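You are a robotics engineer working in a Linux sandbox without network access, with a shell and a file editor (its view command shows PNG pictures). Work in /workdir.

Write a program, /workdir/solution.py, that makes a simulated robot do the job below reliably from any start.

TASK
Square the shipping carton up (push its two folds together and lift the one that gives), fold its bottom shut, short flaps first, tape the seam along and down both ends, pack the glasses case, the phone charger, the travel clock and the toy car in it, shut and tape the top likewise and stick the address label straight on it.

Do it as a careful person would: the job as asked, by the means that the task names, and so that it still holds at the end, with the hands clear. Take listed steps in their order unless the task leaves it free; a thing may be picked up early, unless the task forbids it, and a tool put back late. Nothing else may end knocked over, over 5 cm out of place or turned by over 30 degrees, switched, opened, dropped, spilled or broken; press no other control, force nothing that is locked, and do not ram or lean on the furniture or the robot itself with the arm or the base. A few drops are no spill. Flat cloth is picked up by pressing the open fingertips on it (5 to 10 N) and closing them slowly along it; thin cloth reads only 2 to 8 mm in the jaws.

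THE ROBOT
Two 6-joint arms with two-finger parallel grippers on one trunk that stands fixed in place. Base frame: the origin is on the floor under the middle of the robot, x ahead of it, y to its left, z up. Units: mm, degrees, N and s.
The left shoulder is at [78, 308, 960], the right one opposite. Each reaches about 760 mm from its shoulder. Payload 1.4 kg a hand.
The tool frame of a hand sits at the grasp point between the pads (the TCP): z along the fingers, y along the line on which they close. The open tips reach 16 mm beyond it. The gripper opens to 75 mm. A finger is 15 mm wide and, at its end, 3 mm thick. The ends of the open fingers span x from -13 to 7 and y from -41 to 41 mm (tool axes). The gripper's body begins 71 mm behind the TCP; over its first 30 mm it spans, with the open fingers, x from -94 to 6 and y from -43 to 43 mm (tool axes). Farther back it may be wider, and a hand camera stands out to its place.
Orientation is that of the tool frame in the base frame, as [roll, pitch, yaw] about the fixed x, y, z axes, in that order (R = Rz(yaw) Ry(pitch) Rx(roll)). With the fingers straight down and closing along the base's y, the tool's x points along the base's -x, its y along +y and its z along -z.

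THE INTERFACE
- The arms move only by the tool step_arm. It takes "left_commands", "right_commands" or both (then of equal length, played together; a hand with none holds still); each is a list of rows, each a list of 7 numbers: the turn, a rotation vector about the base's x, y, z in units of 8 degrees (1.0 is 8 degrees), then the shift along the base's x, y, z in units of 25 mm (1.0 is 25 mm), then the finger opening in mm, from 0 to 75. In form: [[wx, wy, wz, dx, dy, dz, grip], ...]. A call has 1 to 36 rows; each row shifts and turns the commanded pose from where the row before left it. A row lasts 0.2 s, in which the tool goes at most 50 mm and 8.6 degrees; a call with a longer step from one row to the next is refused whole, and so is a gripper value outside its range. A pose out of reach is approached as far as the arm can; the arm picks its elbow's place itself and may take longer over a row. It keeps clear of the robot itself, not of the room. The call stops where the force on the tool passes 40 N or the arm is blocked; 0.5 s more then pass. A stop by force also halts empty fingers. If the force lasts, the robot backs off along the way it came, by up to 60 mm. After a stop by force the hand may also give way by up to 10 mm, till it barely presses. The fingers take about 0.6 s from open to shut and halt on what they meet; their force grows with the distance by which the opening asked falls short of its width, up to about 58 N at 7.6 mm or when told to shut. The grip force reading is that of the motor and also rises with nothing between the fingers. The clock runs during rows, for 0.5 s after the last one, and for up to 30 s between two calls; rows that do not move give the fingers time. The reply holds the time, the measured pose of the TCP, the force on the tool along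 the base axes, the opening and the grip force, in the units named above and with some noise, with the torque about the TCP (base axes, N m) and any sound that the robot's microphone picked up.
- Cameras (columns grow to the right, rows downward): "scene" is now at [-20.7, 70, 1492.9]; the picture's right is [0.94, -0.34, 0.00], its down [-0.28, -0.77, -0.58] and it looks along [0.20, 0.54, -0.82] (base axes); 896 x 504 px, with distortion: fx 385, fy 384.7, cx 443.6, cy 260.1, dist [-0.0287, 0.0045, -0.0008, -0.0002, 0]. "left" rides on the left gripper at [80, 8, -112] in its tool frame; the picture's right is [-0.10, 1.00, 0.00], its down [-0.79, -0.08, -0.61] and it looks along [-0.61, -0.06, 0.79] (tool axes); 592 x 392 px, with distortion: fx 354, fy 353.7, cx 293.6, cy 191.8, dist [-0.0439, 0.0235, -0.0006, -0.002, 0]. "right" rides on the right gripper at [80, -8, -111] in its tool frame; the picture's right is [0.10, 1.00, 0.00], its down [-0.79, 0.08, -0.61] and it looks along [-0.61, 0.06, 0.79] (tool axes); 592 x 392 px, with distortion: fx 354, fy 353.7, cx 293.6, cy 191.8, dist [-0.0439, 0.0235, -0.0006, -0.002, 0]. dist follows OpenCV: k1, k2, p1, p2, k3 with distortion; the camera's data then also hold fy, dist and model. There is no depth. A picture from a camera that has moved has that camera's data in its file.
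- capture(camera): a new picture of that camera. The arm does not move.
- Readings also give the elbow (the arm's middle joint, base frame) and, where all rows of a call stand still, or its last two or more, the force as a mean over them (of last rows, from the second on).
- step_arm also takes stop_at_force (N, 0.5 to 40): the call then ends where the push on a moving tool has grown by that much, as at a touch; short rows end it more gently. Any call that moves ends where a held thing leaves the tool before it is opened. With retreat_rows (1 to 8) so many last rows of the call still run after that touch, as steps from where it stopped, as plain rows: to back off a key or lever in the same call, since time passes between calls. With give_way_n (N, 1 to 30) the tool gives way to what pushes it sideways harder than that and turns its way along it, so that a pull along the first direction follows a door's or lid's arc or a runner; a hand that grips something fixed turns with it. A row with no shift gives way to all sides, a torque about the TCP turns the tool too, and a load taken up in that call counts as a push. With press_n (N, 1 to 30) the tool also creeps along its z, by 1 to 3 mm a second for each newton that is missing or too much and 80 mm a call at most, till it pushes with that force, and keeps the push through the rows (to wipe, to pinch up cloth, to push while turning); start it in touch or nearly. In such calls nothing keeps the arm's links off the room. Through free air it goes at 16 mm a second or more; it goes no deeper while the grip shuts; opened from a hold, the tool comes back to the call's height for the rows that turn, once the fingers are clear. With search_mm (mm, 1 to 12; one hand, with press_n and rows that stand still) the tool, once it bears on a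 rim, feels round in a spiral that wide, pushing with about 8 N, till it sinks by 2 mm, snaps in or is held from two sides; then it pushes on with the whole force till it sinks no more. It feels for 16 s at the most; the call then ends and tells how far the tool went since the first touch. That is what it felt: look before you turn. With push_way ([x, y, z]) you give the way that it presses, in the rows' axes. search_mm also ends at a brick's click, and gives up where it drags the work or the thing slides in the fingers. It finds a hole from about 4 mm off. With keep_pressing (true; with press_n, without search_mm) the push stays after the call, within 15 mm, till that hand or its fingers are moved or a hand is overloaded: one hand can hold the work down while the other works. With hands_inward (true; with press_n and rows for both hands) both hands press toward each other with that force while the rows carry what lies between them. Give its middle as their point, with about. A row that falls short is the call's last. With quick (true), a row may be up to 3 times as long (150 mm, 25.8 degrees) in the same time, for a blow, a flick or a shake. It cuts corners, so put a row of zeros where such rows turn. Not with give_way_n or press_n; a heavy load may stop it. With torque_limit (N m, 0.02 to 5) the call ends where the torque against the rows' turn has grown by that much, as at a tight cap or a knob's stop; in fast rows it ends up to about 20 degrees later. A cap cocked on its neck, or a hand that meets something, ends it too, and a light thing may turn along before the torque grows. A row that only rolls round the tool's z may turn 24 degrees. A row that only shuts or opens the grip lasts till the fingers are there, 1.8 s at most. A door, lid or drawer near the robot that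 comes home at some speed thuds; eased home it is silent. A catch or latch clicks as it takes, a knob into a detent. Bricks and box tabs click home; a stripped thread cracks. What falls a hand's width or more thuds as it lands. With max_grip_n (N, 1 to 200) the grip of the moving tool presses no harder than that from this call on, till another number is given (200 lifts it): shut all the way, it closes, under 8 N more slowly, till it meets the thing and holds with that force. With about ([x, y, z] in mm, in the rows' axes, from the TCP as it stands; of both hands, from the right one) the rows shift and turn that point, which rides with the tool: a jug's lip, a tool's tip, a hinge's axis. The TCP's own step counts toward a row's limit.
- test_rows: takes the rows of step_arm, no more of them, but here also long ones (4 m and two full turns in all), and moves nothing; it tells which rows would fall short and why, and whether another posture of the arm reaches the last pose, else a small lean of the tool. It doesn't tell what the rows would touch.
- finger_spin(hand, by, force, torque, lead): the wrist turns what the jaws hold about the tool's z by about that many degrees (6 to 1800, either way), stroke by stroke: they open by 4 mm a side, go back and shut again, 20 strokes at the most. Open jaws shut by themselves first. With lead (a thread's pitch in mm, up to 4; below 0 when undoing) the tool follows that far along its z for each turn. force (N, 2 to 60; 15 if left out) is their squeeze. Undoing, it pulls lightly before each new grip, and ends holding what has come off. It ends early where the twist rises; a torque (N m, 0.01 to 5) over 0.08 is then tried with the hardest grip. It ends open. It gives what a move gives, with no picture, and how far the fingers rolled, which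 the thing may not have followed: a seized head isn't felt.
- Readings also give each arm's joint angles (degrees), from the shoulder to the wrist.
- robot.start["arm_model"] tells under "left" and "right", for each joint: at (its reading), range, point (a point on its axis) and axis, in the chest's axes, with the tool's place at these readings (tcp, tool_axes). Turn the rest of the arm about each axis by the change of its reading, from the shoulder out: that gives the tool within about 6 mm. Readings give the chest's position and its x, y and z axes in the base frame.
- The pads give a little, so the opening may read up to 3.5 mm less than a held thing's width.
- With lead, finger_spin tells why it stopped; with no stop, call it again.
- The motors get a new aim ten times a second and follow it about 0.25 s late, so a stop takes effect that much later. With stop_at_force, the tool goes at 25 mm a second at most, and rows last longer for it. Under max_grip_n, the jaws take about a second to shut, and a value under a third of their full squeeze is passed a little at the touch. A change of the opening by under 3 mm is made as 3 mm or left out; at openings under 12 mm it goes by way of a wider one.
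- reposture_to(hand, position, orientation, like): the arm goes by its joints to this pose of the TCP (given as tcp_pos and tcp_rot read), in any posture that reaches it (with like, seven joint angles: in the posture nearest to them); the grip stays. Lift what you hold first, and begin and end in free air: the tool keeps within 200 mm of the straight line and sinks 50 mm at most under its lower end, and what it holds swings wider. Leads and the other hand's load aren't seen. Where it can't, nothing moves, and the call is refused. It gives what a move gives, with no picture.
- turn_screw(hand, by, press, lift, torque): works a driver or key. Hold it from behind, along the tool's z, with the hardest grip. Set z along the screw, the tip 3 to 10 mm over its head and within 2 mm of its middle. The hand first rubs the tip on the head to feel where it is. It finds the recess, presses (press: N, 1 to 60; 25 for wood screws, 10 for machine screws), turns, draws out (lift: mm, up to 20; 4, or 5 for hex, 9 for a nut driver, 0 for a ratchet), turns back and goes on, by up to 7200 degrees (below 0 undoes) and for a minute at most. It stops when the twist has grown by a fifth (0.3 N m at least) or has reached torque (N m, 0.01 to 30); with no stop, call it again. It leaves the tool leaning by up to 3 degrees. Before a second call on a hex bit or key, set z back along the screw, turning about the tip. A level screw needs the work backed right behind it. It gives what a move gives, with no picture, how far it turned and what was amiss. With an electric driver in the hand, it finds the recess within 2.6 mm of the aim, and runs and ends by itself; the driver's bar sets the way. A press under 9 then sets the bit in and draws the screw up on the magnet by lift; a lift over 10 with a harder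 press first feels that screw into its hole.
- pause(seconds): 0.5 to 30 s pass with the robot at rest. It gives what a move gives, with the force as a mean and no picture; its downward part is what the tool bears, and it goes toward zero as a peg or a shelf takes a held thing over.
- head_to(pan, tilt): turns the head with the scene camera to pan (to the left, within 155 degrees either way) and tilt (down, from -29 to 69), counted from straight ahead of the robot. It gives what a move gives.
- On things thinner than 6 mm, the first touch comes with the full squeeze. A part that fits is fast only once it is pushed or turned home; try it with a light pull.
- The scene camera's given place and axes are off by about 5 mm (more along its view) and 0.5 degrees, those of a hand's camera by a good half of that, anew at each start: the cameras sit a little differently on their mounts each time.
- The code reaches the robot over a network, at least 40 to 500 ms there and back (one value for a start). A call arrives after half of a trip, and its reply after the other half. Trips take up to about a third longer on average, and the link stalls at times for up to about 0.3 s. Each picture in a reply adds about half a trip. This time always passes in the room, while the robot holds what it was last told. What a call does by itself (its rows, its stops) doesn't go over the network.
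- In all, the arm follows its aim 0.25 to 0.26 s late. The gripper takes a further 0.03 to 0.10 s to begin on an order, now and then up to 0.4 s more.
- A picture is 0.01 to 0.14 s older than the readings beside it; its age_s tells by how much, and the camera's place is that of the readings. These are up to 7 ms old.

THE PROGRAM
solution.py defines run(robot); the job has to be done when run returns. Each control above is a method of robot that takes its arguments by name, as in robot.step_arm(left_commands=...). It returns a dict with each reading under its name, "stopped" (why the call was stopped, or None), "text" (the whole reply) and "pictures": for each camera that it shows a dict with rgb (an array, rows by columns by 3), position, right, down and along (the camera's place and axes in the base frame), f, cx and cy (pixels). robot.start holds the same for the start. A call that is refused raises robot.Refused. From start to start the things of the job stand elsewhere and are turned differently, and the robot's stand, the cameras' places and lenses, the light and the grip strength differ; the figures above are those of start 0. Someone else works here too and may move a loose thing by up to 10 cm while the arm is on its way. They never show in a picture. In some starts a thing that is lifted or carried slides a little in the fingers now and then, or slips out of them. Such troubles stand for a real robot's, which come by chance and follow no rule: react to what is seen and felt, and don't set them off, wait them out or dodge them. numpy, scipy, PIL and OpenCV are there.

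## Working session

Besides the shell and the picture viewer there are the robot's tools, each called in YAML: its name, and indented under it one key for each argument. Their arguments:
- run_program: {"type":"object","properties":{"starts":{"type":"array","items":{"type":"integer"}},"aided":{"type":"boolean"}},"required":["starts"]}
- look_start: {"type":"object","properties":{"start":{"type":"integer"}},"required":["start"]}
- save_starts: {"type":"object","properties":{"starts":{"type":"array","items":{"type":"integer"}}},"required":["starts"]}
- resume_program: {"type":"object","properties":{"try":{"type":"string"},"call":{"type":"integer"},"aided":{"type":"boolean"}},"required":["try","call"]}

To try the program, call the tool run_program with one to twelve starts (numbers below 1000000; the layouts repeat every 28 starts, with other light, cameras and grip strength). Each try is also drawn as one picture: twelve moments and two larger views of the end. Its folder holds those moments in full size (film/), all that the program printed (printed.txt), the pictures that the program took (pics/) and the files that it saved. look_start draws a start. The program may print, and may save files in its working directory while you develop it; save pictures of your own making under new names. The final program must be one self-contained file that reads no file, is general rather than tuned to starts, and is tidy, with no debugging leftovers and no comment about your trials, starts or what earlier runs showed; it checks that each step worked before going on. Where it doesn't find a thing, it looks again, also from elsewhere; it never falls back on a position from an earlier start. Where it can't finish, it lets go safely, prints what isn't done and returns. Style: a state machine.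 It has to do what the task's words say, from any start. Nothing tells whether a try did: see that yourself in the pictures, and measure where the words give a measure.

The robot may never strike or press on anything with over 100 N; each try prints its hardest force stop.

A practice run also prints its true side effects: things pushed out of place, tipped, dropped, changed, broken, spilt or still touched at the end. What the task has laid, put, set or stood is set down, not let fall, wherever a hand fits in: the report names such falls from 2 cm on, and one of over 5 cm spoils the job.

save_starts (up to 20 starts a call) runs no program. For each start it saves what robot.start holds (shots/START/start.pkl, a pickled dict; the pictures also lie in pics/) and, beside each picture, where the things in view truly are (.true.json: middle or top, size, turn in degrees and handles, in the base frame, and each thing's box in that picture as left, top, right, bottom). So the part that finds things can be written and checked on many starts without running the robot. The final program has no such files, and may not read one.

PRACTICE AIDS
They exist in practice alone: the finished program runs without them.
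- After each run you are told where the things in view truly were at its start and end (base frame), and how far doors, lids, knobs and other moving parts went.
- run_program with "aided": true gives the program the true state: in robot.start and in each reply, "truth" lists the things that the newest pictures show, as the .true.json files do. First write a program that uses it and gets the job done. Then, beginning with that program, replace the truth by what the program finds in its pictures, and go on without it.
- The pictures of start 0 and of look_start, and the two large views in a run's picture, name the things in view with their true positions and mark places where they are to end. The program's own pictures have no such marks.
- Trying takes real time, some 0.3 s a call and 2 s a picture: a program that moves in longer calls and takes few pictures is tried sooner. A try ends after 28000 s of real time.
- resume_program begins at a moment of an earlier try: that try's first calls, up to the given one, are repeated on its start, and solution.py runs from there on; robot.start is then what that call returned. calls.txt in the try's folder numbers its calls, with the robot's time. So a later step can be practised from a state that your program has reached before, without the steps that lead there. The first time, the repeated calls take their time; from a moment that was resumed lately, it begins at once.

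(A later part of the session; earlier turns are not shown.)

```bash
cd /workdir; cat dev/hooks.py; for s in 66; do cut -c1-230 runs/095_start$s/log.txt | tail -42; done
```

```text
# appended to the sources in development builds: logging, saving and resuming
import pickle,time,traceback,os
np.set_printoptions(precision=1,suppress=True,linewidth=220)
class Dev: truth=None; log=None; n=0; t=0; T={}; job=None; shots=None; tn={}
def say(*a):
    if Dev.log is None: Dev.log=open('log.txt','w')
    print(*[('%.1f'%x if isinstance(x,float) else x) for x in a],file=Dev.log,flush=True)
class Spy:
    def __init__(s,robot): s.r=robot; s.start=robot.start; s.Refused=robot.Refused
    def __getattr__(s,name):
        def call(**k):
            Dev.n+=1; r=getattr(s.r,name)(**k); Dev.t=r.get('time_s',Dev.t); Dev.truth=r.get('truth')
            for t in r.get('truth') or []: n=t['name'].replace('shipping carton','C'); Dev.T[n]=t; Dev.tn[n]=Dev.n
            odd=[l[:260] for l in r['text'].split('\n') if l and not l.startswith(('taken','stops so far','time_s','chest','head p','left joints allow','right joints allow')+tuple(h+'_'+k for h in HANDS for k in ('tcp','force:','wrist','width','gripper_f','joint','elbow','mean')))]
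            if odd: say('  >>',Dev.n,*odd)
            if name=='capture':
                Dev.shots=Dev.shots or open('shots.pkl','wb'); c=k['camera']
                pickle.dump((Dev.n,c,dict(r['pictures'][c],rgb=cv2.imencode('.png',np.asarray(r['pictures'][c]['rgb'],np.uint8))[1]),freeze(),r.get('truth'),[f.name for f in traceback.extract_stack()[-9:-2]],Dev.state),Dev.shots); Dev.shots.flush()
            return r
        return call
def freeze():
    j=Dev.job; return dict(arms=j.body.arms,eyes={k:v for k,v in j.eyes.__dict__.items() if k not in('robot','body')},job={k:v for k,v in j.__dict__.items() if k not in('robot','body','eyes')})
def thaw(j,d):
    for h in HANDS: j.body.arms[h].__dict__.update(d['arms'][h].__dict__)
    j.eyes.__dict__.update(d['eyes']); j.__dict__.update(d['job']); j.gun_home=j.gun_home or d['job'].get('gun_rest')
def truth():
    T={n:t for n,t in Dev.T.items() if Dev.tn[n]==Dev.n}
    return ' '.join('%s=%.0f'%(''.join('k' if w=='back' else w[0] for w in n.split()[1:]),t['now']) for n,t in sorted(T.items()) if 'now' in t and abs(t['now'])>2.5 and abs(t['now']-90.5)>1.5 and n not in('C back wall','C left wall'))+(' C=%d,%d,%d/%d/%d'%(*T['C']['centre'],T['C']['yaw'],T['C']['tilt']) if 'C' in T else '')+''.join(' %s=%s'%(n,{k:v for k,v in t.items() if k not in('name','box','handles')}) for n,t in T.items() if 'tape' in n and 'gun' not in n)+gun_error(T)+''.join(' %s=%d,%d,%d/%d/%d'%(n.split()[1],*t['centre'],t['yaw'],t['tilt']) for n,t in T.items() if n in('glasses case','phone charger','travel clock','toy car','address label') and Dev.state in('pack','take_label','stick_label','smooth_label') and moved(n,t))
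def moved(n,t,last={}):
    m=norm(last.get(n,NONE)-t['centre'])>1; last[n]=vec(*t['centre']); return m
def gun_error(T):
    a=Dev.job.body.left; t=T.get('red tape gun')
    if not t or a.load.weight<3: return ''
    g=t; C=T.get('C'); w=heading(g['yaw']-90)*sin(g['tilt'])+Z*cos(g['tilt']); u=rot(w,-10.4)@-unit(vec(*g['handles'][0])-g['centre'])
    if not C or g['tilt']<60: return ''
    u=heading(g['yaw'])*math.sqrt(1-u[2]**2)+Z*u[2]; side=heading(g['yaw']-90); v0=cross(side,u); b=np.degrees(np.arcsin(np.clip(cos(g['tilt'])/v0[2],-1,1))); w=side*cos(b)+v0*sin(b)
    yaw=wrap(C['yaw']+45,180)-45; top=vec(*C['centre'])+heading(C['yaw']+90)*76.85*(1 if C['centre'][2]>830 else -1)+Z*52.5
    return ' R%s b%.0f y%.0f'%(((g['centre']+143*u-52*cross(w,u)-top)@rot(Z,yaw)).round().astype(int),np.degrees(np.arccos(-u[2])),g['yaw']-yaw)
_move=Body.move
def move(self,left=None,right=None,**k):
    st=[f.name for f in traceback.extract_stack()[-7:-1] if f.name!='move']; P=[[p] if isinstance(p,Aim) else list(p or []) for p in (left,right)]; left,right=P
    if max(map(len,P))>1 and 'follow' not in st and any(n in st for n in FILM):
        for i in range(max(map(len,P))):
            r=move(self,*[p and p[min(i,len(p)-1)] for p in P],**k)
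            if r: break
        return r
    r=_move(self,left,right,**k)
    if 'follow' not in st and 'settle' not in st:
        say('%d %s'%(Dev.n,[n for n in st if n not in('go','reach')][-1][:4]),*['%s %d,%d,%d p%.0f w%.0f'%(a.hand[0],*a.miss().round(),norm(a.aim.push),a.width) for a,p in zip(self.arms.values(),(left,right)) if p],truth())
        if FILM and any(n in st for n in FILM): [self.robot.capture(camera=c) for c in ('scene','right','left') if c=='scene' or c in FILM]
    return r
Body.move=move
_corr=Arm.correct; _settle=Body.settle
def corr(a): Dev.sl.append('%s%.1f'%(a.hand[0],norm(a.miss()))); _corr(a)
def settle(b,*h,**k):
    Dev.sl=[]; _settle(b,*h,**k); print(Dev.n,Dev.state,*Dev.sl,'=',*['%.1f'%norm(b.arms[x].miss()) for x in h],file=open('settle.txt','a'))
Arm.correct=corr; Body.settle=settle; Dev.state=''
_re=Body.restate
def restate(b,a):
    p=a.reading[0]; _re(b,a)
    if norm(a.reading[0]-p)>2 or a.adrift: say('  restate',a.hand[0],(a.reading[0]-p).round(),a.adrift)
Body.restate=restate
def tell(c): return '(%.0f %.0f %.1f) %s c%.0f %s'%(*c.centre[:2],c.yaw,'LS'[not c.lying],c.corner,np.round(c.upper).astype(int))
_match=match_carton
def match_carton(view,g,*a):
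    c,sh=_match(view,g,*a); e=''
    if Dev.tn.get('C')==Dev.n: k=1 if any(c.lower) else 3; e='err %s %.1f'%(((c.flap(k).hinge+c.flap(k,-1).hinge)/2-Dev.T['C']['centre']).round(),c.yaw-Dev.T['C']['yaw'])
    say('  seen',Dev.n,tell(g),'->',tell(c),'%.2f'%sh,e,truth().split(' C=')[0]); return c,sh
_search=search
def search(view,t,*a,**k):
    sc,f=_search(view,t,*a,**k)
    if Dev.n>50: say('  found',Dev.n,t.name,'%.2f'%sc,(f.centre-t.centre)[:2],'%.0f'%(f.yaw-t.yaw))
    return sc,f
_fe=fit_edges
def fit_edges(m,cues,*a,**k):
    r=_fe(m,cues,*a,**k)
    if len(cues)>5: say('  shares',*['%.0f'%(100*s) for s in np.percentile(r[1],(0,25,50))])
    return r
_sv=survey
def survey(v): r=_sv(v); say('  survey',*['%s %.2f'%(n,s) for n,(s,t) in r.items() if s<CONVINCING[n]+.06]); return r
_he=handle_end
def handle_end(v): r=_he(v); say('  handle',float(r)); return r
_ts=tape_shows
def tape_shows(*a): r=_ts(*a); say('  tape',''.join('.#'[int(x)] for x in r)); return r
def brief(ch): return ' '.join('%s %.0f/%.0f %s'%(h[0],c.room,c.merit,c.numbers.round().astype(int)) for h,c in ch.items())
def spy(cls,name,show):
    f=getattr(cls,name)
    def g(*a,**k): r=f(*a,**k); say('  '+name,show(r)); return r
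    setattr(cls,name,g)
spy(Job,'plan',brief); spy(Body,'feel',lambda r:[round(float(v.sum()),1) for v in r.values()])
Aim.brace=NONE
def register():
    import sys,types
    m=sys.modules.setdefault('prog',types.ModuleType('prog'))
    for c in (Chain,Arm,Aim,Load,Thing,Carton,Blocks,View,Flap): c.__module__='prog'; setattr(m,c.__name__,c)
register()
def run(robot):
    robot=Spy(robot)
    if 'left_tcp_pos' not in robot.start: robot.start=robot.pause(seconds=0.5)
    job=Dev.job=Job(robot); state=job.look_round
    if RESUME:
        off=lambda s:sum(norm(s[2]['arms'][h].reading[0]-job.body.arms[h].reading[0]) for h in HANDS)
        n,name,d=st=min((pickle.load(open(f,'rb')) for f in RESUME),key=off); say('resumed',n,name,float(off(st))); [a.__dict__.update(adrift=True) for a in job.body.arms.values()]; thaw(job,d); Dev.n+=n; exec(SET); state=getattr(job,FIRST or name,None) or job.next_state()
    fails=0
    while state and state.__name__ not in STOP:
        job.in_a_row=fails; job.body.left.adrift=job.body.right.adrift=True; Dev.state=state.__name__; pickle.dump((Dev.n,state.__name__,freeze()),open('s%04d_%s.pkl'%(Dev.n,state.__name__),'wb')); say('==',state.__name__,Dev.n,'t',Dev.t,'cpu',time.process_time())
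        try: state(); fails*=state==job.recover; state=job.next_state()
        except Exception as e:
            say(traceback.format_exc()[-700:] if not isinstance(e,Setback) else 'SETBACK %s %s'%(e,[f.name for f in traceback.extract_tb(e.__traceback__)][1:])); print(Dev.n,state.__name__,str(e)[:50]); fails+=1; job.setbacks+=1; state=job.recover
            if fails>=STRICT or not isinstance(e,Setback): return
    name=state.__name__ if state else 'end'; pickle.dump((Dev.n,name,freeze()),open('s%04d_%s.pkl'%(Dev.n,name),'wb')); say('== stop',name,Dev.n,Dev.t)
    try: 'extra' in globals() and extra(job)
    except Exception as e: say(traceback.format_exc()[-700:]); print('extra failed',e)
  seen 64 (490 0 -95.9) L c2 [0 0 0 0] -> (481 12 -81.1) L c2 [0 0 0 0] 0.99  
  plan l 25/25 [120   0   0   0 180] r 25/22 [117  -7  11  18 232]
70 perf l 1,-2,-1 p0 w0 r 0,2,-2 p0 w0 
  seen 72 (469 6 -38.9) L c2 [0 0 0 0] -> (469 11 -36.8) L c2 [0 0 0 0] 0.98 err [-5. -3. -0.] 0.2 
  seen 72 (481 12 -81.1) L c2 [0 0 0 0] -> (524 46 -72.5) L c2 [0 0 0 0] 0.21 err [87. 59. -0.] -35.5 
  plan l 18/14 [19 47  9] r 13/7 [ 18  35  35  13 -22]
  >> 73 left hand out of reach, approached as far as the arm can: row 18 (row 18: the arm would meet the other arm; short by 32.0 mm and 3.0 degrees) right hand out of reach, approached as far as the arm can: row 18 (row 18: the a
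SETBACK the arm was stopped (out of reach) ['square_up', 'approach', 'travel', 'follow', 'go']
== recover 73 t 145.5 cpu 41.1
75 reco l 0,0,0 p0 w25  C=414,59,742/-37/0
77 reco r 0,0,0 p0 w74  C=414,59,742/-37/0
78 back l 0,1,1 p0 w25  C=414,59,742/-37/0
79 back r 0,0,-2 p0 w74  C=414,59,742/-37/0
  seen 81 (469 11 -36.8) L c2 [0 0 0 0] -> (469 11 -36.8) L c2 [0 0 0 0] 0.98 err [-5. -3. -0.] 0.2 
== square_up 81 t 155.8 cpu 41.5
  plan l 18/14 [19 45  8] r 13/7 [ 18  35  35  13 -22]
  >> 84 right hand out of reach, approached as far as the arm can: row 18 (row 18: the arm would meet the other arm; short by 29.0 mm and 3.0 degrees)
SETBACK the arm was stopped (out of reach) ['square_up', 'approach', 'travel', 'follow', 'go']
== recover 84 t 162.9 cpu 42.4
  restate l [-1. -3. -0.] False
86 reco l 0,-1,0 p0 w25  C=414,59,742/-37/0
88 reco r -1,-1,-2 p0 w74  C=414,59,742/-37/0
89 back l -1,0,-2 p0 w25  C=414,59,742/-37/0
90 back r 0,0,0 p0 w74  C=414,59,742/-37/0
  seen 92 (469 11 -36.8) L c2 [0 0 0 0] -> (469 11 -36.8) L c2 [0 0 0 0] 0.99 err [-5. -3. -0.] 0.2 
== square_up 92 t 173.4 cpu 42.8
  plan l 18/14 [19 47  8] r 13/7 [ 18  35  35  13 -22]
  restate r [ 0. -2. -0.] False
  >> 95 right hand out of reach, approached as far as the arm can: row 18 (row 18: the arm would meet the other arm; short by 26.0 mm and 3.0 degrees)
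SETBACK the arm was stopped (out of reach) ['square_up', 'approach', 'travel', 'follow', 'go']
== recover 95 t 180.5 cpu 43.7
  restate l [-1. -1. -3.] False
97 reco l 0,0,-2 p0 w25  C=414,59,742/-37/0
99 reco r 0,-1,-2 p0 w74  C=414,59,742/-37/0
100 back l 0,0,0 p0 w25  C=414,59,742/-37/0
101 back r -1,-1,-3 p0 w74  C=414,59,742/-37/0
  seen 103 (469 11 -36.8) L c2 [0 0 0 0] -> (469 11 -36.8) L c2 [0 0 0 0] 0.99 err [-5. -3. -0.] 0.2 
== square_up 103 t 191.3 cpu 44.1
  plan l 18/14 [19 46  9] r 13/7 [ 18  35  35  13 -22]
  restate l [-1.  2. -4.] False
  >> 106 right hand out of reach, approached as far as the arm can: row 18 (row 18: the arm would meet the other arm; short by 26.0 mm and 3.0 degrees)
SETBACK the arm was stopped (out of reach) ['square_up', 'approach', 'travel', 'follow', 'go']
```

```bash
cd /workdir && cat dev/all.py; cat dev/ed.py; cat dev/cf.py dev/pics.py dev/L; ls runs/095_start66
```

```text
# the program's sources in one namespace
import glob,sys,pickle,json,time
open('/tmp/prog.py','w').write('\n\n'.join(open(f).read() for f in sorted(glob.glob('/workdir/src/*.py')))+'\nSTOP=FILM=[];RESUME=None;TRUTH=0\n'+open('/workdir/dev/hooks.py').read())
exec(compile(open('/tmp/prog.py').read(),'/tmp/prog.py','exec')); Dev.log=sys.stdout
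class Pic(dict):
    def __getitem__(s,k): v=dict.__getitem__(s,k); return cv2.imdecode(v,1) if k=='rgb' and v.ndim<3 else v
def shots(run):
    f=open(run+'/shots.pkl','rb'); out=[]
    try:
        while 1: e=list(pickle.load(f)); e[2]=Pic(e[2]); out.append(e)
    except EOFError: return out
class Fake:
    class Refused(Exception): pass
    start=pickle.load(open('/workdir/shots/27/start.pkl','rb'))
    def capture(s,camera): return {'pictures':{camera:s.pic}}
def job_at(d,pic=None):
    j=Dev.job=Job(Fake()); thaw(j,copy.deepcopy(d)); j.robot.pic=pic; return j
def job_of(pattern): return job_at(pickle.load(open(sorted(glob.glob('/workdir/runs/'+pattern))[-1],'rb'))[2])
np.set_printoptions(precision=1,suppress=True,linewidth=200)
def draw(im,view,blocks,col=(0,255,0),k=1,sp=4):
    o=Outline(view,blocks,sp); P=o.points(blocks)
    for (x,y),s in zip((view.project(P)+.5)*k-.5,view.shows(P)):
        if abs(x)<1e4 and abs(y)<1e4: cv2.circle(im,(round(x),round(y)),0,col if s else (255,0,255),-1)
def big(rgb,k=1): return cv2.resize(np.ascontiguousarray(rgb[...,::-1]),None,fx=k,fy=k,interpolation=cv2.INTER_CUBIC)
def tile(ims,cols,out='/tmp/m.png'):
    ims=list(ims)
    while len(ims)%cols: ims.append(ims[0]*0)
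    cv2.imwrite(out,np.vstack([np.hstack(ims[i:i+cols]) for i in range(0,len(ims),cols)]))
TRUE={'tray':'lost property tray','feeder':'label feeder','label':'address label','gun':'red tape gun','case':'glasses case','charger':'phone charger','clock':'travel clock','car':'toy car'}

def layouts(pat='05[12]_*'):
    for run in sorted(glob.glob('/workdir/runs/'+pat),key=lambda r:int(r.split('start')[1])):
        s=int(run.split('start')[1]); f='/workdir/runs/layout%02d.pkl'%s
        if not os.path.exists(f):
            S=shots(run); j=job_at(S[-1][3]); T={t['name']:t for e in S[::-1] for t in e[4]}
            for n,t in TRUE.items():
                if t in T: j.things[n]=Thing(n,on_table(T[t]['centre']),T[t]['yaw'])
            pickle.dump({n:(t.centre,t.yaw) for n,t in j.things.items()},open(f,'wb'))
    for f in sorted(glob.glob('/workdir/runs/layout*.pkl')):
        j=Dev.job=Job(Fake()); j.things={n:(Carton if n=='carton' else Thing)(n,*t) for n,t in pickle.load(open(f,'rb')).items()}
        for a in j.body.arms.values(): a.q=PARKED.copy(); a.forget()
        yield int(f[-6:-4]),j
def brief(ch): return ' '.join('%s %.0f/%.0f %s'%(h[0],c.room,c.merit,c.numbers.round().astype(int)) for h,c in ch.items())
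def where(c): return '(%.0f %.0f %.0f)'%(*c.centre[:2],c.yaw)
def why(j,ch,ob):
    out=[]
    for h,c in ch.items():
        arm=j.body.arms[h]; L=[]
        for k,a in enumerate(c.aims):
            q=arm.joints(a); b=arm.balls(q,a.grip,c.ways.load)
            for n,v in (('lo',(q-Q_LOW)*(3,3,.9,3,3,3)),('hi',(Q_HIGH-q)*3),('near',a.near.gaps(b[:len(LEEWAY)])+LEEWAY),('tab',TABLE.gaps(b[:len(LEEWAY)])+LEEWAY),('ob',ob.gaps(b)+5*(b[:,3]<18)))+((('arm',gaps_between(b,ch[OTHER[h]].balls[k])-6),) if len(ch)>1 else ()):
                L.append((v.min(),n,v.argmin(),k))
        L.sort(); seen=[]
        for v,n,i,k in L:
            if n not in [s[1] for s in seen] and v<25 and len(seen)<3: seen.append((v,n,i,k))
        out.append('%s%s '%(h[0],c.numbers.round().astype(int))+' '.join('%.0f:%s%d@%d'%s for s in seen))
    return ' | '.join(out)
def mock_at(n,state): return job_at(pickle.load(open('/tmp/mock_%d_%s.pkl'%(n,state),'rb')))
def topview(j,*extra,k=.4,arms=None):
    im=np.full((int(1100*k),int(1500*k),3),255,np.uint8); P=lambda p:(int((750-p[1])*k),int((1000-p[0])*k))
    def box(B,col):
        for b in B.balls(6): cv2.circle(im,P(b),0,col,-1)
    box(TRUNK,(0,0,0))
    for n,t in j.things.items(): box(t.blocks if n=='table' else t.bulk,(0,100,200) if n=='carton' else (120,120,120))
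    for c in extra: box(c.blocks,(0,170,0))
    for B in arms or []:
        for b in B: cv2.circle(im,P(b),max(1,int(b[3]*k)),(255,0,0),1)
    return im
import glob
def sub(f,*pairs):
    f=f if '/' in f else glob.glob('/workdir/src/*%s*.py'%f)[0]; s=open(f).read()
    for a,b in zip(pairs[::2],pairs[1::2]):
        assert s.count(a)==1,(f,a,s.count(a)); s=s.replace(a,b)
    open(f,'w').write(s)
def put(f,text,after=None):
    """replace (or add) each def/class in text, at its indentation"""
    import re
    f=f if '/' in f else glob.glob('/workdir/src/*%s*.py'%f)[0]; L=open(f).read().rstrip('\n').split('\n')
    N=text.strip('\n').split('\n'); ind=len(N[0])-len(N[0].lstrip())
    def spans(L):
        out={}
        for i,l in enumerate(L):
            m=re.match(' {%d}(def|class) (\\w+)'%ind,l)
            if m:
                a=i
                while a and L[a-1].strip().startswith('@'): a-=1
                b=i+1
                while b<len(L) and (not L[b].strip() or len(L[b])-len(L[b].lstrip())>ind): b+=1
                while not L[b-1].strip(): b-=1
                out.setdefault(m[2],[]).append((a,b))
        return out
    for name,((a,b),) in spans(N).items():
        S=spans(L)
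        if name in S: assert len(S[name])==1,name; (c,d),=S[name]; L[c:d]=N[a:b]
        else: d=S[after][-1][1] if after else len(L); L[d:d]=['']*(1 if ind else 2)+N[a:b]
        after=name
    open(f,'w').write('\n'.join(L)+'\n')
# cf.py run width cols size calls... : scene pictures cropped round the carton (size in px); a-b[/step] gives ranges
exec(open('/workdir/dev/all.py').read())
S={e[0]:e for e in shots(sorted(glob.glob('/workdir/runs/'+sys.argv[1]))[-1])}; ims=[]; W=int(sys.argv[2]); w=int(sys.argv[4]); N=[]
for a in sys.argv[5:]:
    m=re.match(r'(\d+)-(\d+)/?(\d*)',a); N+=[n for n in S if int(m[1])<=n<=int(m[2]) and S[n][1]=='scene'][::int(m[3] or 1)] if m else [int(a)]
for n in N:
    im=S[n][2]['rgb']
    if S[n][1]=='scene':
        v=View(S[n][2],np.zeros((0,4))); c=v.project(S[n][3]['job']['things']['carton'].frame[0]+Z*60); im=cv2.getRectSubPix(im,(w,w*3//4),tuple(map(float,c)))
    im=cv2.resize(big(im),(W,W*3//4),interpolation=cv2.INTER_CUBIC); cv2.putText(im,str(n),(3,14),0,.5,(0,255,255)); ims.append(im)
tile(ims,int(sys.argv[3]))
# pics.py run scale cols call:x0,y0,x1,y1 ... : pictures that a run took, cropped
exec(open('/workdir/dev/all.py').read())
S={e[0]:e for e in shots(sorted(glob.glob('/workdir/runs/'+sys.argv[1]))[-1])}; ims=[]; W=int(sys.argv[2])
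for a in sys.argv[4:]:
    n,*c=map(int,a.replace(':',',').split(',')); im=S[n][2]['rgb']
    if c: im=im[c[1]:c[1]+c[2]*2//3,c[0]:c[0]+c[2]]
    im=cv2.resize(big(im),(W,W*2//3),interpolation=cv2.INTER_CUBIC); cv2.putText(im,str(n),(3,14),0,.5,(0,255,255)); ims.append(im)
tile(ims,int(sys.argv[3]))
#!/bin/bash
cat $(ls -d /workdir/runs/[0-9]*${1:+start$1}/ | tail -1)log.txt | cut -c1-${2:-170}
calls.txt
film
film.png
log.txt
pics
printed.txt
s0000_look_round.pkl
s0006_calibrate.pkl
s0053_square_up.pkl
s0073_recover.pkl
s0081_square_up.pkl
s0084_recover.pkl
s0092_square_up.pkl
s0095_recover.pkl
s0103_square_up.pkl
settle.txt
shots.pkl
solution.py
```

```bash
cd /workdir && cat src/d_sight.py src/e_things.py
```

```text
# ---------------------------------------------------------------- sight

class View:
    """A picture, its camera's place, and the parts of the robot that hide some of it."""

    def __init__(self, picture, screens):
        self.light = np.log(cv2.GaussianBlur(np.asarray(picture['rgb'], np.float32), (0, 0), 0.7) + 8)
        self.p = vec(*picture['position'])
        self.R = axes(vec(*picture['along']), vec(*picture['right']))
        self.K = np.array([[picture['f'], 0, picture['cx']], [0, picture.get('fy', picture['f']), picture['cy']],
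                           [0, 0, 1]], float)
        self.distortion = vec(*picture.get('dist', [0] * 5))
        self.screens = screens[(screens[:, :3] - self.p) @ self.R[:, 2] > 40 + screens[:, 3]]

    def moved(self, shift, turn):
        """The same view from a camera shifted and turned; what hides things near the camera goes along."""
        view = copy.copy(self)
        view.p, view.R = self.p + shift, turn @ self.R
        view.screens = carried(self.screens - (*self.p, 0), view.p, turn)
        return view

    def project(self, points):
        local = (points - self.p) @ self.R
        depth = np.maximum(local[..., 2], 1)
        x, y = local[..., 0] / depth, local[..., 1] / depth
        square = np.minimum(x * x + y * y, 3)
        k1, k2, p1, p2, k3 = self.distortion
        scale = 1 + square * (k1 + square * (k2 + square * k3)) + 2 * np.clip(p1 * y + p2 * x, -0.1, 0.1)
        return np.stack([self.K[0, 0] * (x * scale + p2 * square) + self.K[0, 2],
                         self.K[1, 1] * (y * scale + p1 * square) + self.K[1, 2]], axis=-1)

    def shows(self, points, margin=0.03):
        """Which points are in the picture and not behind the robot."""
        pixels, distance = self.project(points), norm(points - self.p)
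        centres = self.screens[:, :3] - self.p
        along = np.clip(unit(points - self.p) @ centres.T, 0, distance[..., None])
        aside = dot(centres, centres) - 2 * along * (unit(points - self.p) @ centres.T) + along ** 2
        hidden = (aside < (self.screens[:, 3] + margin * norm(centres)) ** 2).any(axis=-1)
        return ~hidden & (pixels > 3).all(axis=-1) & (pixels < vec(*self.light.shape[1::-1]) - 4).all(axis=-1)

    def hidden(self):
        """A mask of the pixels that the robot may hide."""
        mask = np.zeros(self.light.shape[:2], np.uint8)
        for *centre, radius in self.screens:
            ring = axes(centre - self.p, Y)[:, :2] @ [cos(np.arange(0, 360, 30)), sin(np.arange(0, 360, 30))]
            cv2.fillPoly(mask, [self.project(centre + ring.T * (radius + 0.025 * norm(centre - self.p))).astype(np.int32)], 1)
        return mask > 0


def sample(image, pixels):
    """An image's values at these pixels, with its channels last."""
    flat = pixels.reshape(-1, pixels.shape[-2], 2).astype(np.float32)
    parts = [cv2.remap(image, flat[k:k + 30000], None, cv2.INTER_LINEAR, borderMode=cv2.BORDER_REPLICATE)
             for k in range(0, len(flat), 30000)]
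    return np.concatenate(parts).reshape(pixels.shape[:-1] + (-1,))


def contrast(inside, outside):
    """With one channel, how much higher the inside is; with more, how much it differs."""
    step = inside - outside
    return step[..., 0] if step.shape[-1] == 1 else norm(step)


class Outline:
    """Points on those edges of some blocks that a view shows against something farther off."""

    def __init__(self, view, blocks, spacing, covers=Blocks()):
        index, local, along = blocks.edge_points(spacing)
        points = blocks.world(index, local)
        rays, distance = unit(points - view.p), norm(points - view.p)
        aside = unit(cross(rays, blocks.world(index, local + along) - points))
        one, other = (blocks.depths(view.p, unit(rays + sign * aside / distance[:, None])) - distance
                      for sign in (0.3, -0.3))
        keep = (np.minimum(one, other) > -4) & (np.minimum(one, other) < 12) & (np.maximum(one, other) > 25)
        keep &= covers.depths(view.p, rays) > distance - 2
        self.index, self.local, self.along = index[keep], local[keep], along[keep]
        self.outward = (aside * np.sign(one - other)[:, None])[keep]

    def points(self, blocks):
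        return blocks.world(self.index, self.local)

    def normals(self, view, blocks):
        """The way out of the outline at each point, in the picture."""
        pixels = view.project(self.points(blocks))
        normals = unit(view.project(blocks.world(self.index, self.local + self.along)) - pixels)[:, ::-1] * (1, -1)
        return normals * np.sign(dot(view.project(self.points(blocks) + self.outward) - pixels, normals))[:, None]


def find_edges(cue, pixels, normals, reach):
    """How far along each normal the clearest edge of the cue lies, and how clear it is."""
    steps = np.arange(-reach - 1.5, reach + 1.6, 0.5)
    profile = sample(cue, pixels[:, None] + normals[:, None] * steps[:, None])
    strength = contrast(profile[:, :-4], profile[:, 4:])
    steps = steps[2:-2]
    best = np.clip((strength * (1 - 0.5 * (steps / (reach + 1)) ** 2)).argmax(axis=1), 1, len(steps) - 2)
    before, peak, after = (strength[np.arange(len(best)), best + k] for k in (-1, 0, 1))
    between = np.clip(0.5 * (before - after) / np.minimum(before - 2 * peak + after, -1e-6), -1, 1)
    return steps[best] + 0.5 * between, peak


def fit_edges(model, cues, spread, reaches, spacing=6.0, covers=Blocks()):
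    """The changes to a model that lay its outlines on the cues' edges, and each view's share of points that fit.

    model(changes) gives a view and some blocks for each cue; spread is how large each change may well be.
    """
    changes = np.zeros(len(spread))
    for reach in reaches:
        scene = model(changes)
        outlines = [Outline(view, blocks, spacing, covers) for view, blocks in scene]
        found = []
        for (view, blocks), outline, cue in zip(scene, outlines, cues):
            points, normals = outline.points(blocks), outline.normals(view, blocks)
            found.append((normals, view.shows(points), *find_edges(cue, view.project(points), normals, reach)))
        normals, shown, offsets, strength = map(np.concatenate, zip(*found))
        places = [dot(normals, np.concatenate([view.project(outline.points(blocks))
                                               for (view, blocks), outline in zip(model(changes + nudge), outlines)]))
                  for nudge in np.vstack([0 * spread, np.diag(0.01 * spread)])]
        slopes = (places[1:] - places[0]).T / (0.01 * spread)
        step, noise = np.zeros(len(spread)), max(0.6, reach / 4)
        for _ in range(6):
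            weights = shown * np.clip(2 * strength - 0.6, 0, 1) / (noise ** 2 + (offsets - slopes @ step) ** 2)
            step = np.linalg.solve((slopes.T * weights) @ slopes + np.diag(spread ** -2.0),
                                   (slopes.T * weights) @ offsets - changes / spread ** 2)
        changes = changes + step
    return changes, [(shown & (abs(offsets) < 1.5) & (strength > 0.4)).sum() / max(shown.sum(), 0.25 * len(shown))
                     for _, shown, offsets, strength in found]


def scan(view, cue, thing, radius, yaws, stride=5.0):
    """The place within a radius, and the yaw among those given, at which a thing's outline shows best."""
    ticks = np.arange(-(radius // stride), radius // stride + 1) * stride
    shifts = np.stack(np.meshgrid(ticks, ticks, [0]), axis=-1).reshape(-1, 1, 3)
    open_view = 1 - view.hidden().astype(np.float32)
    best = (-np.inf, thing)
    for yaw in yaws:
        turned = thing.moved(NONE, yaw - thing.yaw)
        blocks = turned.blocks
        outline = Outline(view, blocks, max(7.0, blocks.half.max() / 8))
        points = outline.points(blocks)
        aside = outline.normals(view, blocks) * (1.2 + 0.6 * stride * view.K[0, 0] / norm(thing.centre - view.p))
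        pixels = view.project(points + shifts)
        clear = np.clip(contrast(sample(cue, pixels - aside), sample(cue, pixels + aside)), -0.5, 1.3)
        seen = sample(open_view, pixels)[..., 0]
        scores = dot(np.tanh(clear), seen) / np.maximum(seen.sum(axis=1), 0.75 * len(points))
        if scores.max() > best[0]:
            best = (scores.max(), turned.moved(shifts[scores.argmax(), 0]))
    return best


def evidence(view, cue, blocks):
    """The length of outline that shows where these blocks have it, less the length that does not.

    Edges that lie on each other in the picture count once.
    """
    outline = Outline(view, blocks, 8.0)
    points = outline.points(blocks)
    pixels = view.project(points)
    strength = find_edges(cue, pixels, outline.normals(view, blocks), 1.5)[1]
    crowding = np.exp(-(norm(pixels - pixels[:, None]) / 6) ** 2).sum(axis=1)
    return 16 * dot((np.tanh(strength) - 0.55) / crowding, view.shows(points))


def blobs(view, cue, height, size, count=4):
    """The places at some height over the table where the cue stands out most over a patch of this size."""
    grid = np.stack(np.meshgrid(np.arange(-100, 1000, 5.0), np.arange(-900, 900, 5.0), [height]), axis=-1)[:, :, 0]
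    pixels = view.project(grid)
    inside = (pixels > 0).all(axis=-1) & (pixels < view.light.shape[1::-1]).all(axis=-1)
    plan = sample(cue, pixels)[..., 0]
    plan = (cv2.GaussianBlur(plan, (0, 0), size / 20) - cv2.GaussianBlur(plan, (0, 0), size / 9)) * inside
    peaks = plan * (plan == cv2.dilate(plan, np.ones((9, 9))))
    return grid.reshape(-1, 3)[np.argsort(-peaks, axis=None)[:count]]


class Eyes:
    """The three cameras, with the faults of their mounts."""

    def __init__(self, robot, body):
        self.robot, self.body = robot, body
        self.faults = {camera: np.zeros(6) for camera in ('scene', *HANDS)}
        self.calibrated = False

    def raw(self, camera):
        """A view placed as the robot reads it, with the posture of the arm that carries the camera."""
        picture = self.robot.capture(camera=camera)['pictures'][camera]
        arms = self.body.arms
        screens = [arm.nominal.balls(arm.q, arm.width) if hand == camera else arm.balls(arm.q)
                   for hand, arm in arms.items()]
        view = View(picture, np.vstack(screens))
        return (view, arms[camera].reading, arms[camera].q) if camera in arms else (view,)

    @staticmethod
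    def corrected(faults, chain, view, reading=None, q=None):
        """A raw view, placed where its camera truly was."""
        shift, turn = NONE, np.eye(3)
        if reading:
            p, R = chain.pose(q)
            turn = R @ reading[1].T
            shift = p + turn @ (view.p - reading[0]) - view.p
        view = view.moved(shift, turn)
        view.p, view.R = view.p + view.R @ faults[:3], view.R @ from_rotvec(faults[3:])
        return view

    def view(self, camera='scene'):
        chain = self.body.arms[camera].chain if camera in HANDS else None
        return self.corrected(self.faults[camera], chain, *self.raw(camera))

    def calibrate(self, shots, thing):
        """Find the faults of arms and cameras from raw views of one thing; tell where it is."""
        arm_spread = [1, 0.4, 0.4, 1.3, 1.8, 2.2, 4, 3, 3, 0.6, 0.5, 2.5, 2.5, 3, 0.25, 0.25, 0.2]
        spread = vec(*arm_spread, *arm_spread, 5, 5, 8, 0.5, 0.5, 0.5, 15, 15, 3)

        def unpack(changes):
            chains = {hand: Chain(hand, changes[k:k + 11]) for hand, k in zip(HANDS, (0, 17))}
            faults = {'left': changes[11:17], 'right': changes[28:34], 'scene': changes[34:40]}
            return chains, faults, thing.moved(vec(*changes[40:42], 0), changes[42])

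        def model(changes):
            chains, faults, placed = unpack(changes)
            blocks = placed.blocks
            return [(self.corrected(faults[camera], chains.get(camera), *shot), blocks) for camera, shot in shots]

        cues = [brownness(shot[0]) for _, shot in shots]
        changes, shares = fit_edges(model, cues, spread, (50, 35, 20, 10, 5, 3, 3), spacing=8)
        if np.median(shares) < 0.5:
            raise Setback('the views of the carton do not agree')
        chains, self.faults, placed = unpack(changes)
        for hand, arm in self.body.arms.items():
            q = arm.joints(arm.aim)
            arm.chain = chains[hand]
            arm.aim = arm.posture(q)
        self.calibrated = True
        return placed


# Cues: images in which a thing stands out from its surroundings by about 1.

def brownness(view):
    return (view.light[..., 0] - view.light[..., 2]) / 0.3


def red_tint(view):
    tint = view.light[..., 0] - view.light[..., 1]
    return tint - np.median(tint)


def redness(view):
    return np.clip(red_tint(view) - 0.25, 0, 0.5) / 0.35


def leather(view):
    tint = cv2.GaussianBlur(red_tint(view), (0, 0), 1)
    near_red = cv2.dilate((tint > 0.6).astype(np.float32), np.ones((7, 7)))
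    return np.clip(tint, 0, 0.3) / 0.2 * (1 - near_red)


def tealness(view):
    return np.clip(-red_tint(view), 0, 0.5) / 0.3


def whiteness(view):
    return view.light.min(axis=2) / 0.25


def darkness(view):
    return -view.light[..., 0] / 0.6


def colour(view):
    return view.light / 0.25


def cardboard(view):
    return np.dstack([1.4 * brownness(view), view.light[..., 1] / 0.4])
# ---------------------------------------------------------------- the things

LENGTH, WIDTH, BOARD, FLAP, SLOT = 220.0, 150.0, 3.7, 76.0, 6.0
LONG_HINGE, SHORT_HINGE = 50.7, 46.8             # from the middle of the walls
LEAFLET_LEAN = 33.0

SHAPES = {
    'table': Blocks(upright((0, 0, -1), (1200, 820, 2))),
    'leaflet': Blocks((rot(X, -LEAFLET_LEAN) @ Z * 148.5, rot(X, -LEAFLET_LEAN), (210, 1, 148.5))),
    'tray': Blocks(upright((0, 0, 13), (240, 200, 2))),
    'feeder': Blocks(upright((0, 10, 37), (120, 100, 74))),
    'label': Blocks(upright((0, 0, 74.5), (76, 114, 1))),
    'gun': Blocks(upright((-90, -17, 29), (125, 20, 30)),
                  *(upright((35, 8, 29), (108, 21.5, 50), yaw) for yaw in np.arange(0, 180, 22.5))),
    'case': rounded((0, 0, 22), vec(145, 54, 36), 9),
    'charger': Blocks(upright((0, 0, 31), (30, 42, 2))),
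    'clock': rounded((0, 0, 32), vec(56, 28, 56), 5),
    'toppled clock': rounded((0, 0, 18), vec(56, 56, 28), 5),
    'car': Blocks(upright((0, 0, 22), (30, 75, 15)), upright((0, 7, 35), (26, 38, 12))),
}
# What is in the arms' way, where that is more; nothing is known of the room on either side of the table.
BULK = {
    'table': Blocks(upright((-700, -200, 0), (200, 1600, 2000)), upright((700, -200, 0), (200, 1600, 2000))),
    'tray': Blocks(upright((0, 0, 7), (240, 200, 14))),
    'feeder': Blocks(upright((0, 0, 37), (120, 118, 74))),
    'gun': SHAPES['gun'] + Blocks(upright((115, -30, 29), (82, 70, 58)), upright((35, -5, 29), (130, 90, 58))),
    'charger': Blocks(upright((0, 0, 18), (30, 42, 28))),
    'car': Blocks(upright((0, 0, 23), (40, 76, 38))),
}
CUES = {'carton': brownness, 'table': colour, 'leaflet': whiteness, 'tray': colour, 'feeder': darkness,
        'label': whiteness, 'gun': brownness, 'case': leather, 'charger': whiteness, 'clock': tealness, 'car': redness}
# The scores from which a match in a view of the whole table is beyond doubt.
CONVINCING = dict.fromkeys(CUES, 0.52) | {'clock': 0.42, 'leaflet': 0.48, 'charger': 0.72, 'label': 0.7}


@dataclass
class Thing:
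    """A rigid thing on the table."""
    name: str
    centre: np.ndarray
    yaw: float = 0.0
    toppled: bool = field(default=False, kw_only=True)

    @cached_property
    def R(self):
        return rot(Z, self.yaw)

    @property
    def shape(self):
        return 'toppled ' * self.toppled + self.name

    @property
    def stances(self):
        """The ways in which the thing may have come to rest."""
        stances = (replace(self, toppled=toppled) for toppled in (False, True))
        return [stance for stance in stances if not stance.toppled or stance.shape in SHAPES]

    @property
    def blocks(self):
        return SHAPES[self.shape].placed(self.centre, self.R)

    @property
    def bulk(self):
        return BULK[self.name].placed(self.centre, self.R) if self.name in BULK else self.blocks

    @property
    def middle(self):
        outline = self.blocks.balls(10)[:, :3]
        return (outline.min(axis=0) + outline.max(axis=0)) / 2

    @property
    def place(self):
        return vec(*self.centre[:2], self.yaw)

    def at(self, place):
        return replace(self, centre=on_table(place), yaw=place[2])

    def point(self, *local):
        return self.centre + self.R @ local

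    def way_to(self, other):
        """How far it is to another place, where a degree counts as two millimetres."""
        return math.hypot(norm(other.centre - self.centre), 2 * wrap(other.yaw - self.yaw))

    def moved(self, shift, turn=0.0):
        return replace(self, centre=self.centre + shift, yaw=self.yaw + turn)


@dataclass
class Flap:
    """The hinge of a flap: its middle, the ways along it, into the carton and up the open flap, and its length."""
    hinge: np.ndarray
    along: np.ndarray
    inward: np.ndarray
    up: np.ndarray
    length: float

    def radial(self, angle):
        return self.up * cos(angle) + self.inward * sin(angle)

    def normal(self, angle):
        """The way that the flap's outer face looks."""
        return self.radial(angle - 90)

    def point(self, angle, radius, off=0.0, along=0.0):
        return self.hinge + self.radial(angle) * radius + self.normal(angle) * off + self.along * along

    def block(self, angle):
        return (self.point(angle, FLAP / 2), np.transpose([self.along, self.normal(angle), self.radial(angle)]),
                (self.length / 2, BOARD / 2, FLAP / 2))


@dataclass
class Carton(Thing):
    """The carton. Its centre is the spot of the table under its middle, and its x runs along its length.

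    Its walls make the angle corner with each other. Its sides count from the end at +x to the left;
    upper and lower hold their flaps' angles. A lying carton's upper flaps point to its -y.
    """
    lying: bool = True
    corner: float = 2.0
    upper: tuple = (0, 0, 0, 0)
    lower: tuple = (0, 0, 0, 0)

    @cached_property
    def frame(self):
        """The middle of the walls, and axes with z toward the upper flaps."""
        if self.lying:
            return self.centre + Z * (BOARD + WIDTH / 2 * sin(self.corner)), self.R @ rot(X, 90)
        return self.centre + Z * (LONG_HINGE + (BOARD / 2 if any(self.lower) else FLAP)), self.R

    def flap(self, side, end=1):
        middle, R = self.frame
        length, width = R[:, 0] * LENGTH, R @ heading(self.corner) * WIDTH
        out, along = ((length, width), (width, -length), (-length, -width), (-width, length))[side]
        inward, up = cross(R[:, 2], unit(along)), R[:, 2] * end
        hinge = middle + out / 2 - inward * BOARD / 2 + up * (LONG_HINGE if side % 2 else SHORT_HINGE)
        return Flap(hinge, unit(along), inward, up, norm(along) - SLOT)

    @cached_property
    def blocks(self):
        blocks = []
        for side in range(4):
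            upper, lower = self.flap(side), self.flap(side, -1)
            blocks += [upper.block(self.upper[side]), lower.block(self.lower[side]),
                       ((upper.hinge + lower.hinge) / 2, np.transpose([upper.along, upper.inward, upper.up]),
                        ((upper.length + SLOT) / 2, BOARD / 2, norm(upper.hinge - lower.hinge) / 2))]
        return Blocks(*blocks)

    @property
    def slack(self):
        """Whether the walls are up, but free to swing out of square."""
        return self.corner > 10 and not any(self.lower) and max(self.upper) < 60

    def with_flap(self, side, angle):
        return replace(self, upper=(*self.upper[:side], angle, *self.upper[side + 1:]))

    def opened(self, corner):
        """The lying carton with its walls swung up, and its lowest wall where it was."""
        return replace(self, corner=corner).moved(self.R[:, 0] * WIDTH / 2 * (cos(corner) - cos(self.corner)))

    def end_for_end(self):
        """The same standing carton, with its sides counted from the other end."""
        upper, lower = (angles[2:] + angles[:2] for angles in (self.upper, self.lower))
        return replace(self, yaw=self.yaw + (180 if self.yaw < -50 else -180), upper=upper, lower=lower)

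    def tipped(self):
        """The carton after a quarter turn that takes its top to its +y."""
        if self.lying:
            return replace(self, lying=False)
        upper, lower = (tuple(angles[side] for side in (0, 3, 2, 1)) for angles in (self.lower, self.upper))
        return replace(self, lying=True, upper=upper, lower=lower, corner=180 - self.corner)

    def on_way(self, goal, share, lift):
        """The carton in the hands, part of the way to a goal; to one a quarter turn on, it rolls over an edge."""
        middle = self.frame[0] + (goal.frame[0] - self.frame[0]) * share
        turn = rot(Z, (goal.yaw - self.yaw) * share)
        held = replace(self, corner=self.corner + (goal.corner - self.corner) * share)
        if goal.lying != self.lying:
            first, last = self.frame[0] - self.centre, goal.frame[0] - goal.centre
            edge, last_edge = self.centre + self.R[:, 1] * last[2], goal.centre - goal.R[:, 1] * first[2]
            turn = turn @ rot(self.R[:, 0], -90 * share)
            middle = edge + (last_edge - edge) * min(1, 2 * share) + turn @ (self.frame[0] - edge)
        held.frame = (middle + Z * lift, turn @ self.frame[1])
        return held


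def on_table(point):
    return vec(point[0], point[1], TABLE_TOP)


def inside_edge(table, points):
    """How far some points all stay inside the table's front edge."""
    return SHAPES['table'].half[0, 1] + dot(points - table.centre, table.R[:, 1]).min()


def refine(view, thing, cue, reaches=(5, 3, 2), covers=Blocks()):
    """A thing's exact place, from a near guess, and the share of its outline that shows there."""
    def placed(changes):
        return thing.moved(vec(*changes[:2], 0), changes[2])

    spacing = max(3.0, thing.blocks.half.max() / 30)
    changes, shares = fit_edges(lambda changes: [(view, placed(changes).blocks)], [cue], vec(15, 15, 8),
                                reaches, spacing, covers)
    return placed(changes), shares[0]


def sized_up(view, thing):
    """A thing that is seen from near, at the height that its size in the picture tells."""
    def placed(changes):
        return thing.moved(changes[:3], changes[3])

    return placed(fit_edges(lambda changes: [(view, placed(changes).blocks)], [CUES[thing.name](view)],
                            vec(15, 15, 15, 8), (8, 5, 3, 2), 3)[0])


def search(view, thing, seeds, radius, yaws, stride=5.0):
    """The best match of a thing near any of the seeds, with its score."""
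    cue = CUES[thing.name](view)
    score, found = max((scan(view, cue, replace(stance, centre=on_table(seed)), radius, yaws, stride)
                        for seed in seeds for stance in thing.stances), key=lambda match: match[0])
    return score, refine(view, found, cue, (stride + 1, 3, 2))[0]


def has_moved(view, thing):
    """Whether a thing shows clearly better somewhere else than at its place."""
    cue, turns = (cardboard(view), vec(0)) if thing.name == 'carton' else (CUES[thing.name](view), vec(0, 180))
    here, elsewhere = (scan(view, cue, thing, radius, thing.yaw + turns, 6)[0] for radius in (6, 108))
    return elsewhere - here > np.clip(0.47 - here, 0.13, 0.25)


def match_carton(view, guess, radius, turn):
    """The carton's place and shape near a guess, and the share of its outline that shows there."""
    cue = cardboard(view)
    sprung = [10 < angle < 89.5 for angle in guess.upper]

    def fitted(carton, flaps, reaches):
        def changed(by):
            shaped = replace(carton, corner=carton.corner + by[3], upper=tuple(carton.upper + by[4:8]))
            return shaped.moved(vec(*by[:2], 0), by[2])

        def model(by):
            bent = changed(by)
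            frame, bent = bent.frame, replace(bent, lower=tuple(carton.lower + by[8:]))
            bent.frame = frame
            return [(view, bent.blocks)]

        on_flaps = not carton.lying and not any(carton.lower)
        spread = vec(15, 15, 8, 10 * carton.slack, *flaps * vec(*sprung), *[flaps * on_flaps] * 4) + 0.001
        changes, shares = fit_edges(model, [cue], spread, reaches)
        return changed(changes), shares[0]

    corners = [corner for corner in range(18, 125, 14) if abs(corner - guess.corner) < 2.5 * turn]
    yaws = guess.yaw + np.arange(-turn, turn + 1, 6)
    matches = sorted((scan(view, cue, replace(guess, corner=corner), radius, yaws, 9)
                      for corner in (corners if guess.slack else [guess.corner])), key=lambda match: -match[0])
    carton = max((fitted(match, 0, (8, 5, 3)) for _, match in matches[:3]), key=lambda fit: fit[1])[0]
    for side in (3, 1, 0, 2):
        if sprung[side]:
            carton = max((carton.with_flap(side, angle) for angle in range(-6, 90, 4)),
                         key=lambda other: evidence(view, cue, other.blocks) - abs(other.upper[side] - guess.upper[side]) / 8)
    return fitted(carton, 3, (4, 3, 2))


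def survey(view):
    """All things on the table as one view shows them, each with the score of its match."""
    found = {}

    def find(thing, seeds, radius, yaws, stride):
        found[thing.name] = search(view, thing, seeds, radius, yaws, stride)
        return found[thing.name][1]

    carton = find(Carton('carton', NONE), blobs(view, brownness(view), 750, 300), 48, range(0, 180, 4), 8)
    find(Thing('gun', NONE), blobs(view, redness(view), 790, 110, 3), 56, range(0, 360, 8), 8)
    clock = find(Thing('clock', NONE), blobs(view, tealness(view), 780, 50, 3), 15, range(0, 180, 8), 3)
    case = find(Thing('case', NONE), [clock.centre], 160, range(0, 180, 6), 5)
    find(Thing('car', NONE), [clock.centre], 160, range(0, 180, 8), 4)
    tray = find(Thing('tray', NONE), [(clock.centre + case.centre) / 2], 45, range(0, 180, 2), 3)
    find(Thing('charger', NONE), [tray.centre], 110, range(0, 180, 10), 4)
    print_closed = cv2.morphologyEx(whiteness(view), cv2.MORPH_CLOSE, np.ones((5, 5)))
    label = find(Thing('label', NONE), blobs(view, print_closed, 815, 80, 12), 20, range(0, 180, 5), 4)
    find(Thing('feeder', NONE), [label.centre], 36, [label.yaw, label.yaw - 180], 4)
    leaflet = find(Thing('leaflet', NONE), [carton.centre + X * 200], 320, range(-150, -30, 3), 8)
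    find(Thing('table', NONE), [leaflet.centre], 120, leaflet.yaw + np.arange(-15, 15), 6)
    found['carton'] = found['carton'][0], min((carton, carton.moved(NONE, -180)), key=lambda c: slot_light(view, c))
    return found


def slot_light(view, carton):
    """How light a view is where a flat carton has its two dark slots."""
    slots = [carton.flap(1, end).point(0, radius, BOARD / 2, LENGTH / 2 + aside)
             for end in (1, -1) for radius in range(10, 70, 5) for aside in range(-6, 7)]
    return sample(whiteness(view), view.project(np.array(slots))).reshape(-1, 13).min(axis=1).mean()


def tape_shows(view, points, across):
    """At which points the tape's deeper colour shows to both sides, against the card farther out."""
    patches = points[:, None] + across * vec(-44, -38, 38, 44, -13, -9, -5, 5, 9, 13)[:, None]
    card, one, other = (np.median(tints, axis=1)
                        for tints in np.hsplit(sample(brownness(view), view.project(patches))[..., 0], (4, 7)))
    return np.minimum(one, other) - card > 0.35


def handle_end(view):
    """How far the gun's handle stands up in the jaws, in degrees, by where the hand's camera shows its corner."""
    crimson = cv2.GaussianBlur(view.light @ vec(1, -2, 1), (0, 0), 3) > 0.5
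    _, parts, sizes, _ = cv2.connectedComponentsWithStats(crimson.astype(np.uint8))
    if sizes[1:, cv2.CC_STAT_AREA].max(initial=0) < 4000:
        raise Setback('the tape gun is not in the hand')
    rows, columns = np.nonzero(parts == 1 + sizes[1:, cv2.CC_STAT_AREA].argmax())
    return rows[np.argsort(2 * columns - rows)[:200]].mean() / (0.059 * view.K[1, 1])


def prong_lines(view, charger):
    """How clearly fine lines show where a charger has its prongs."""
    patch = np.array([[charger.point(x, y, 18) for x in range(-10, 11)] for y in range(26, 36, 2)])
    return abs(np.diff(sample(view.light, view.project(patch))[..., 1].mean(axis=0), 2)).mean()
```

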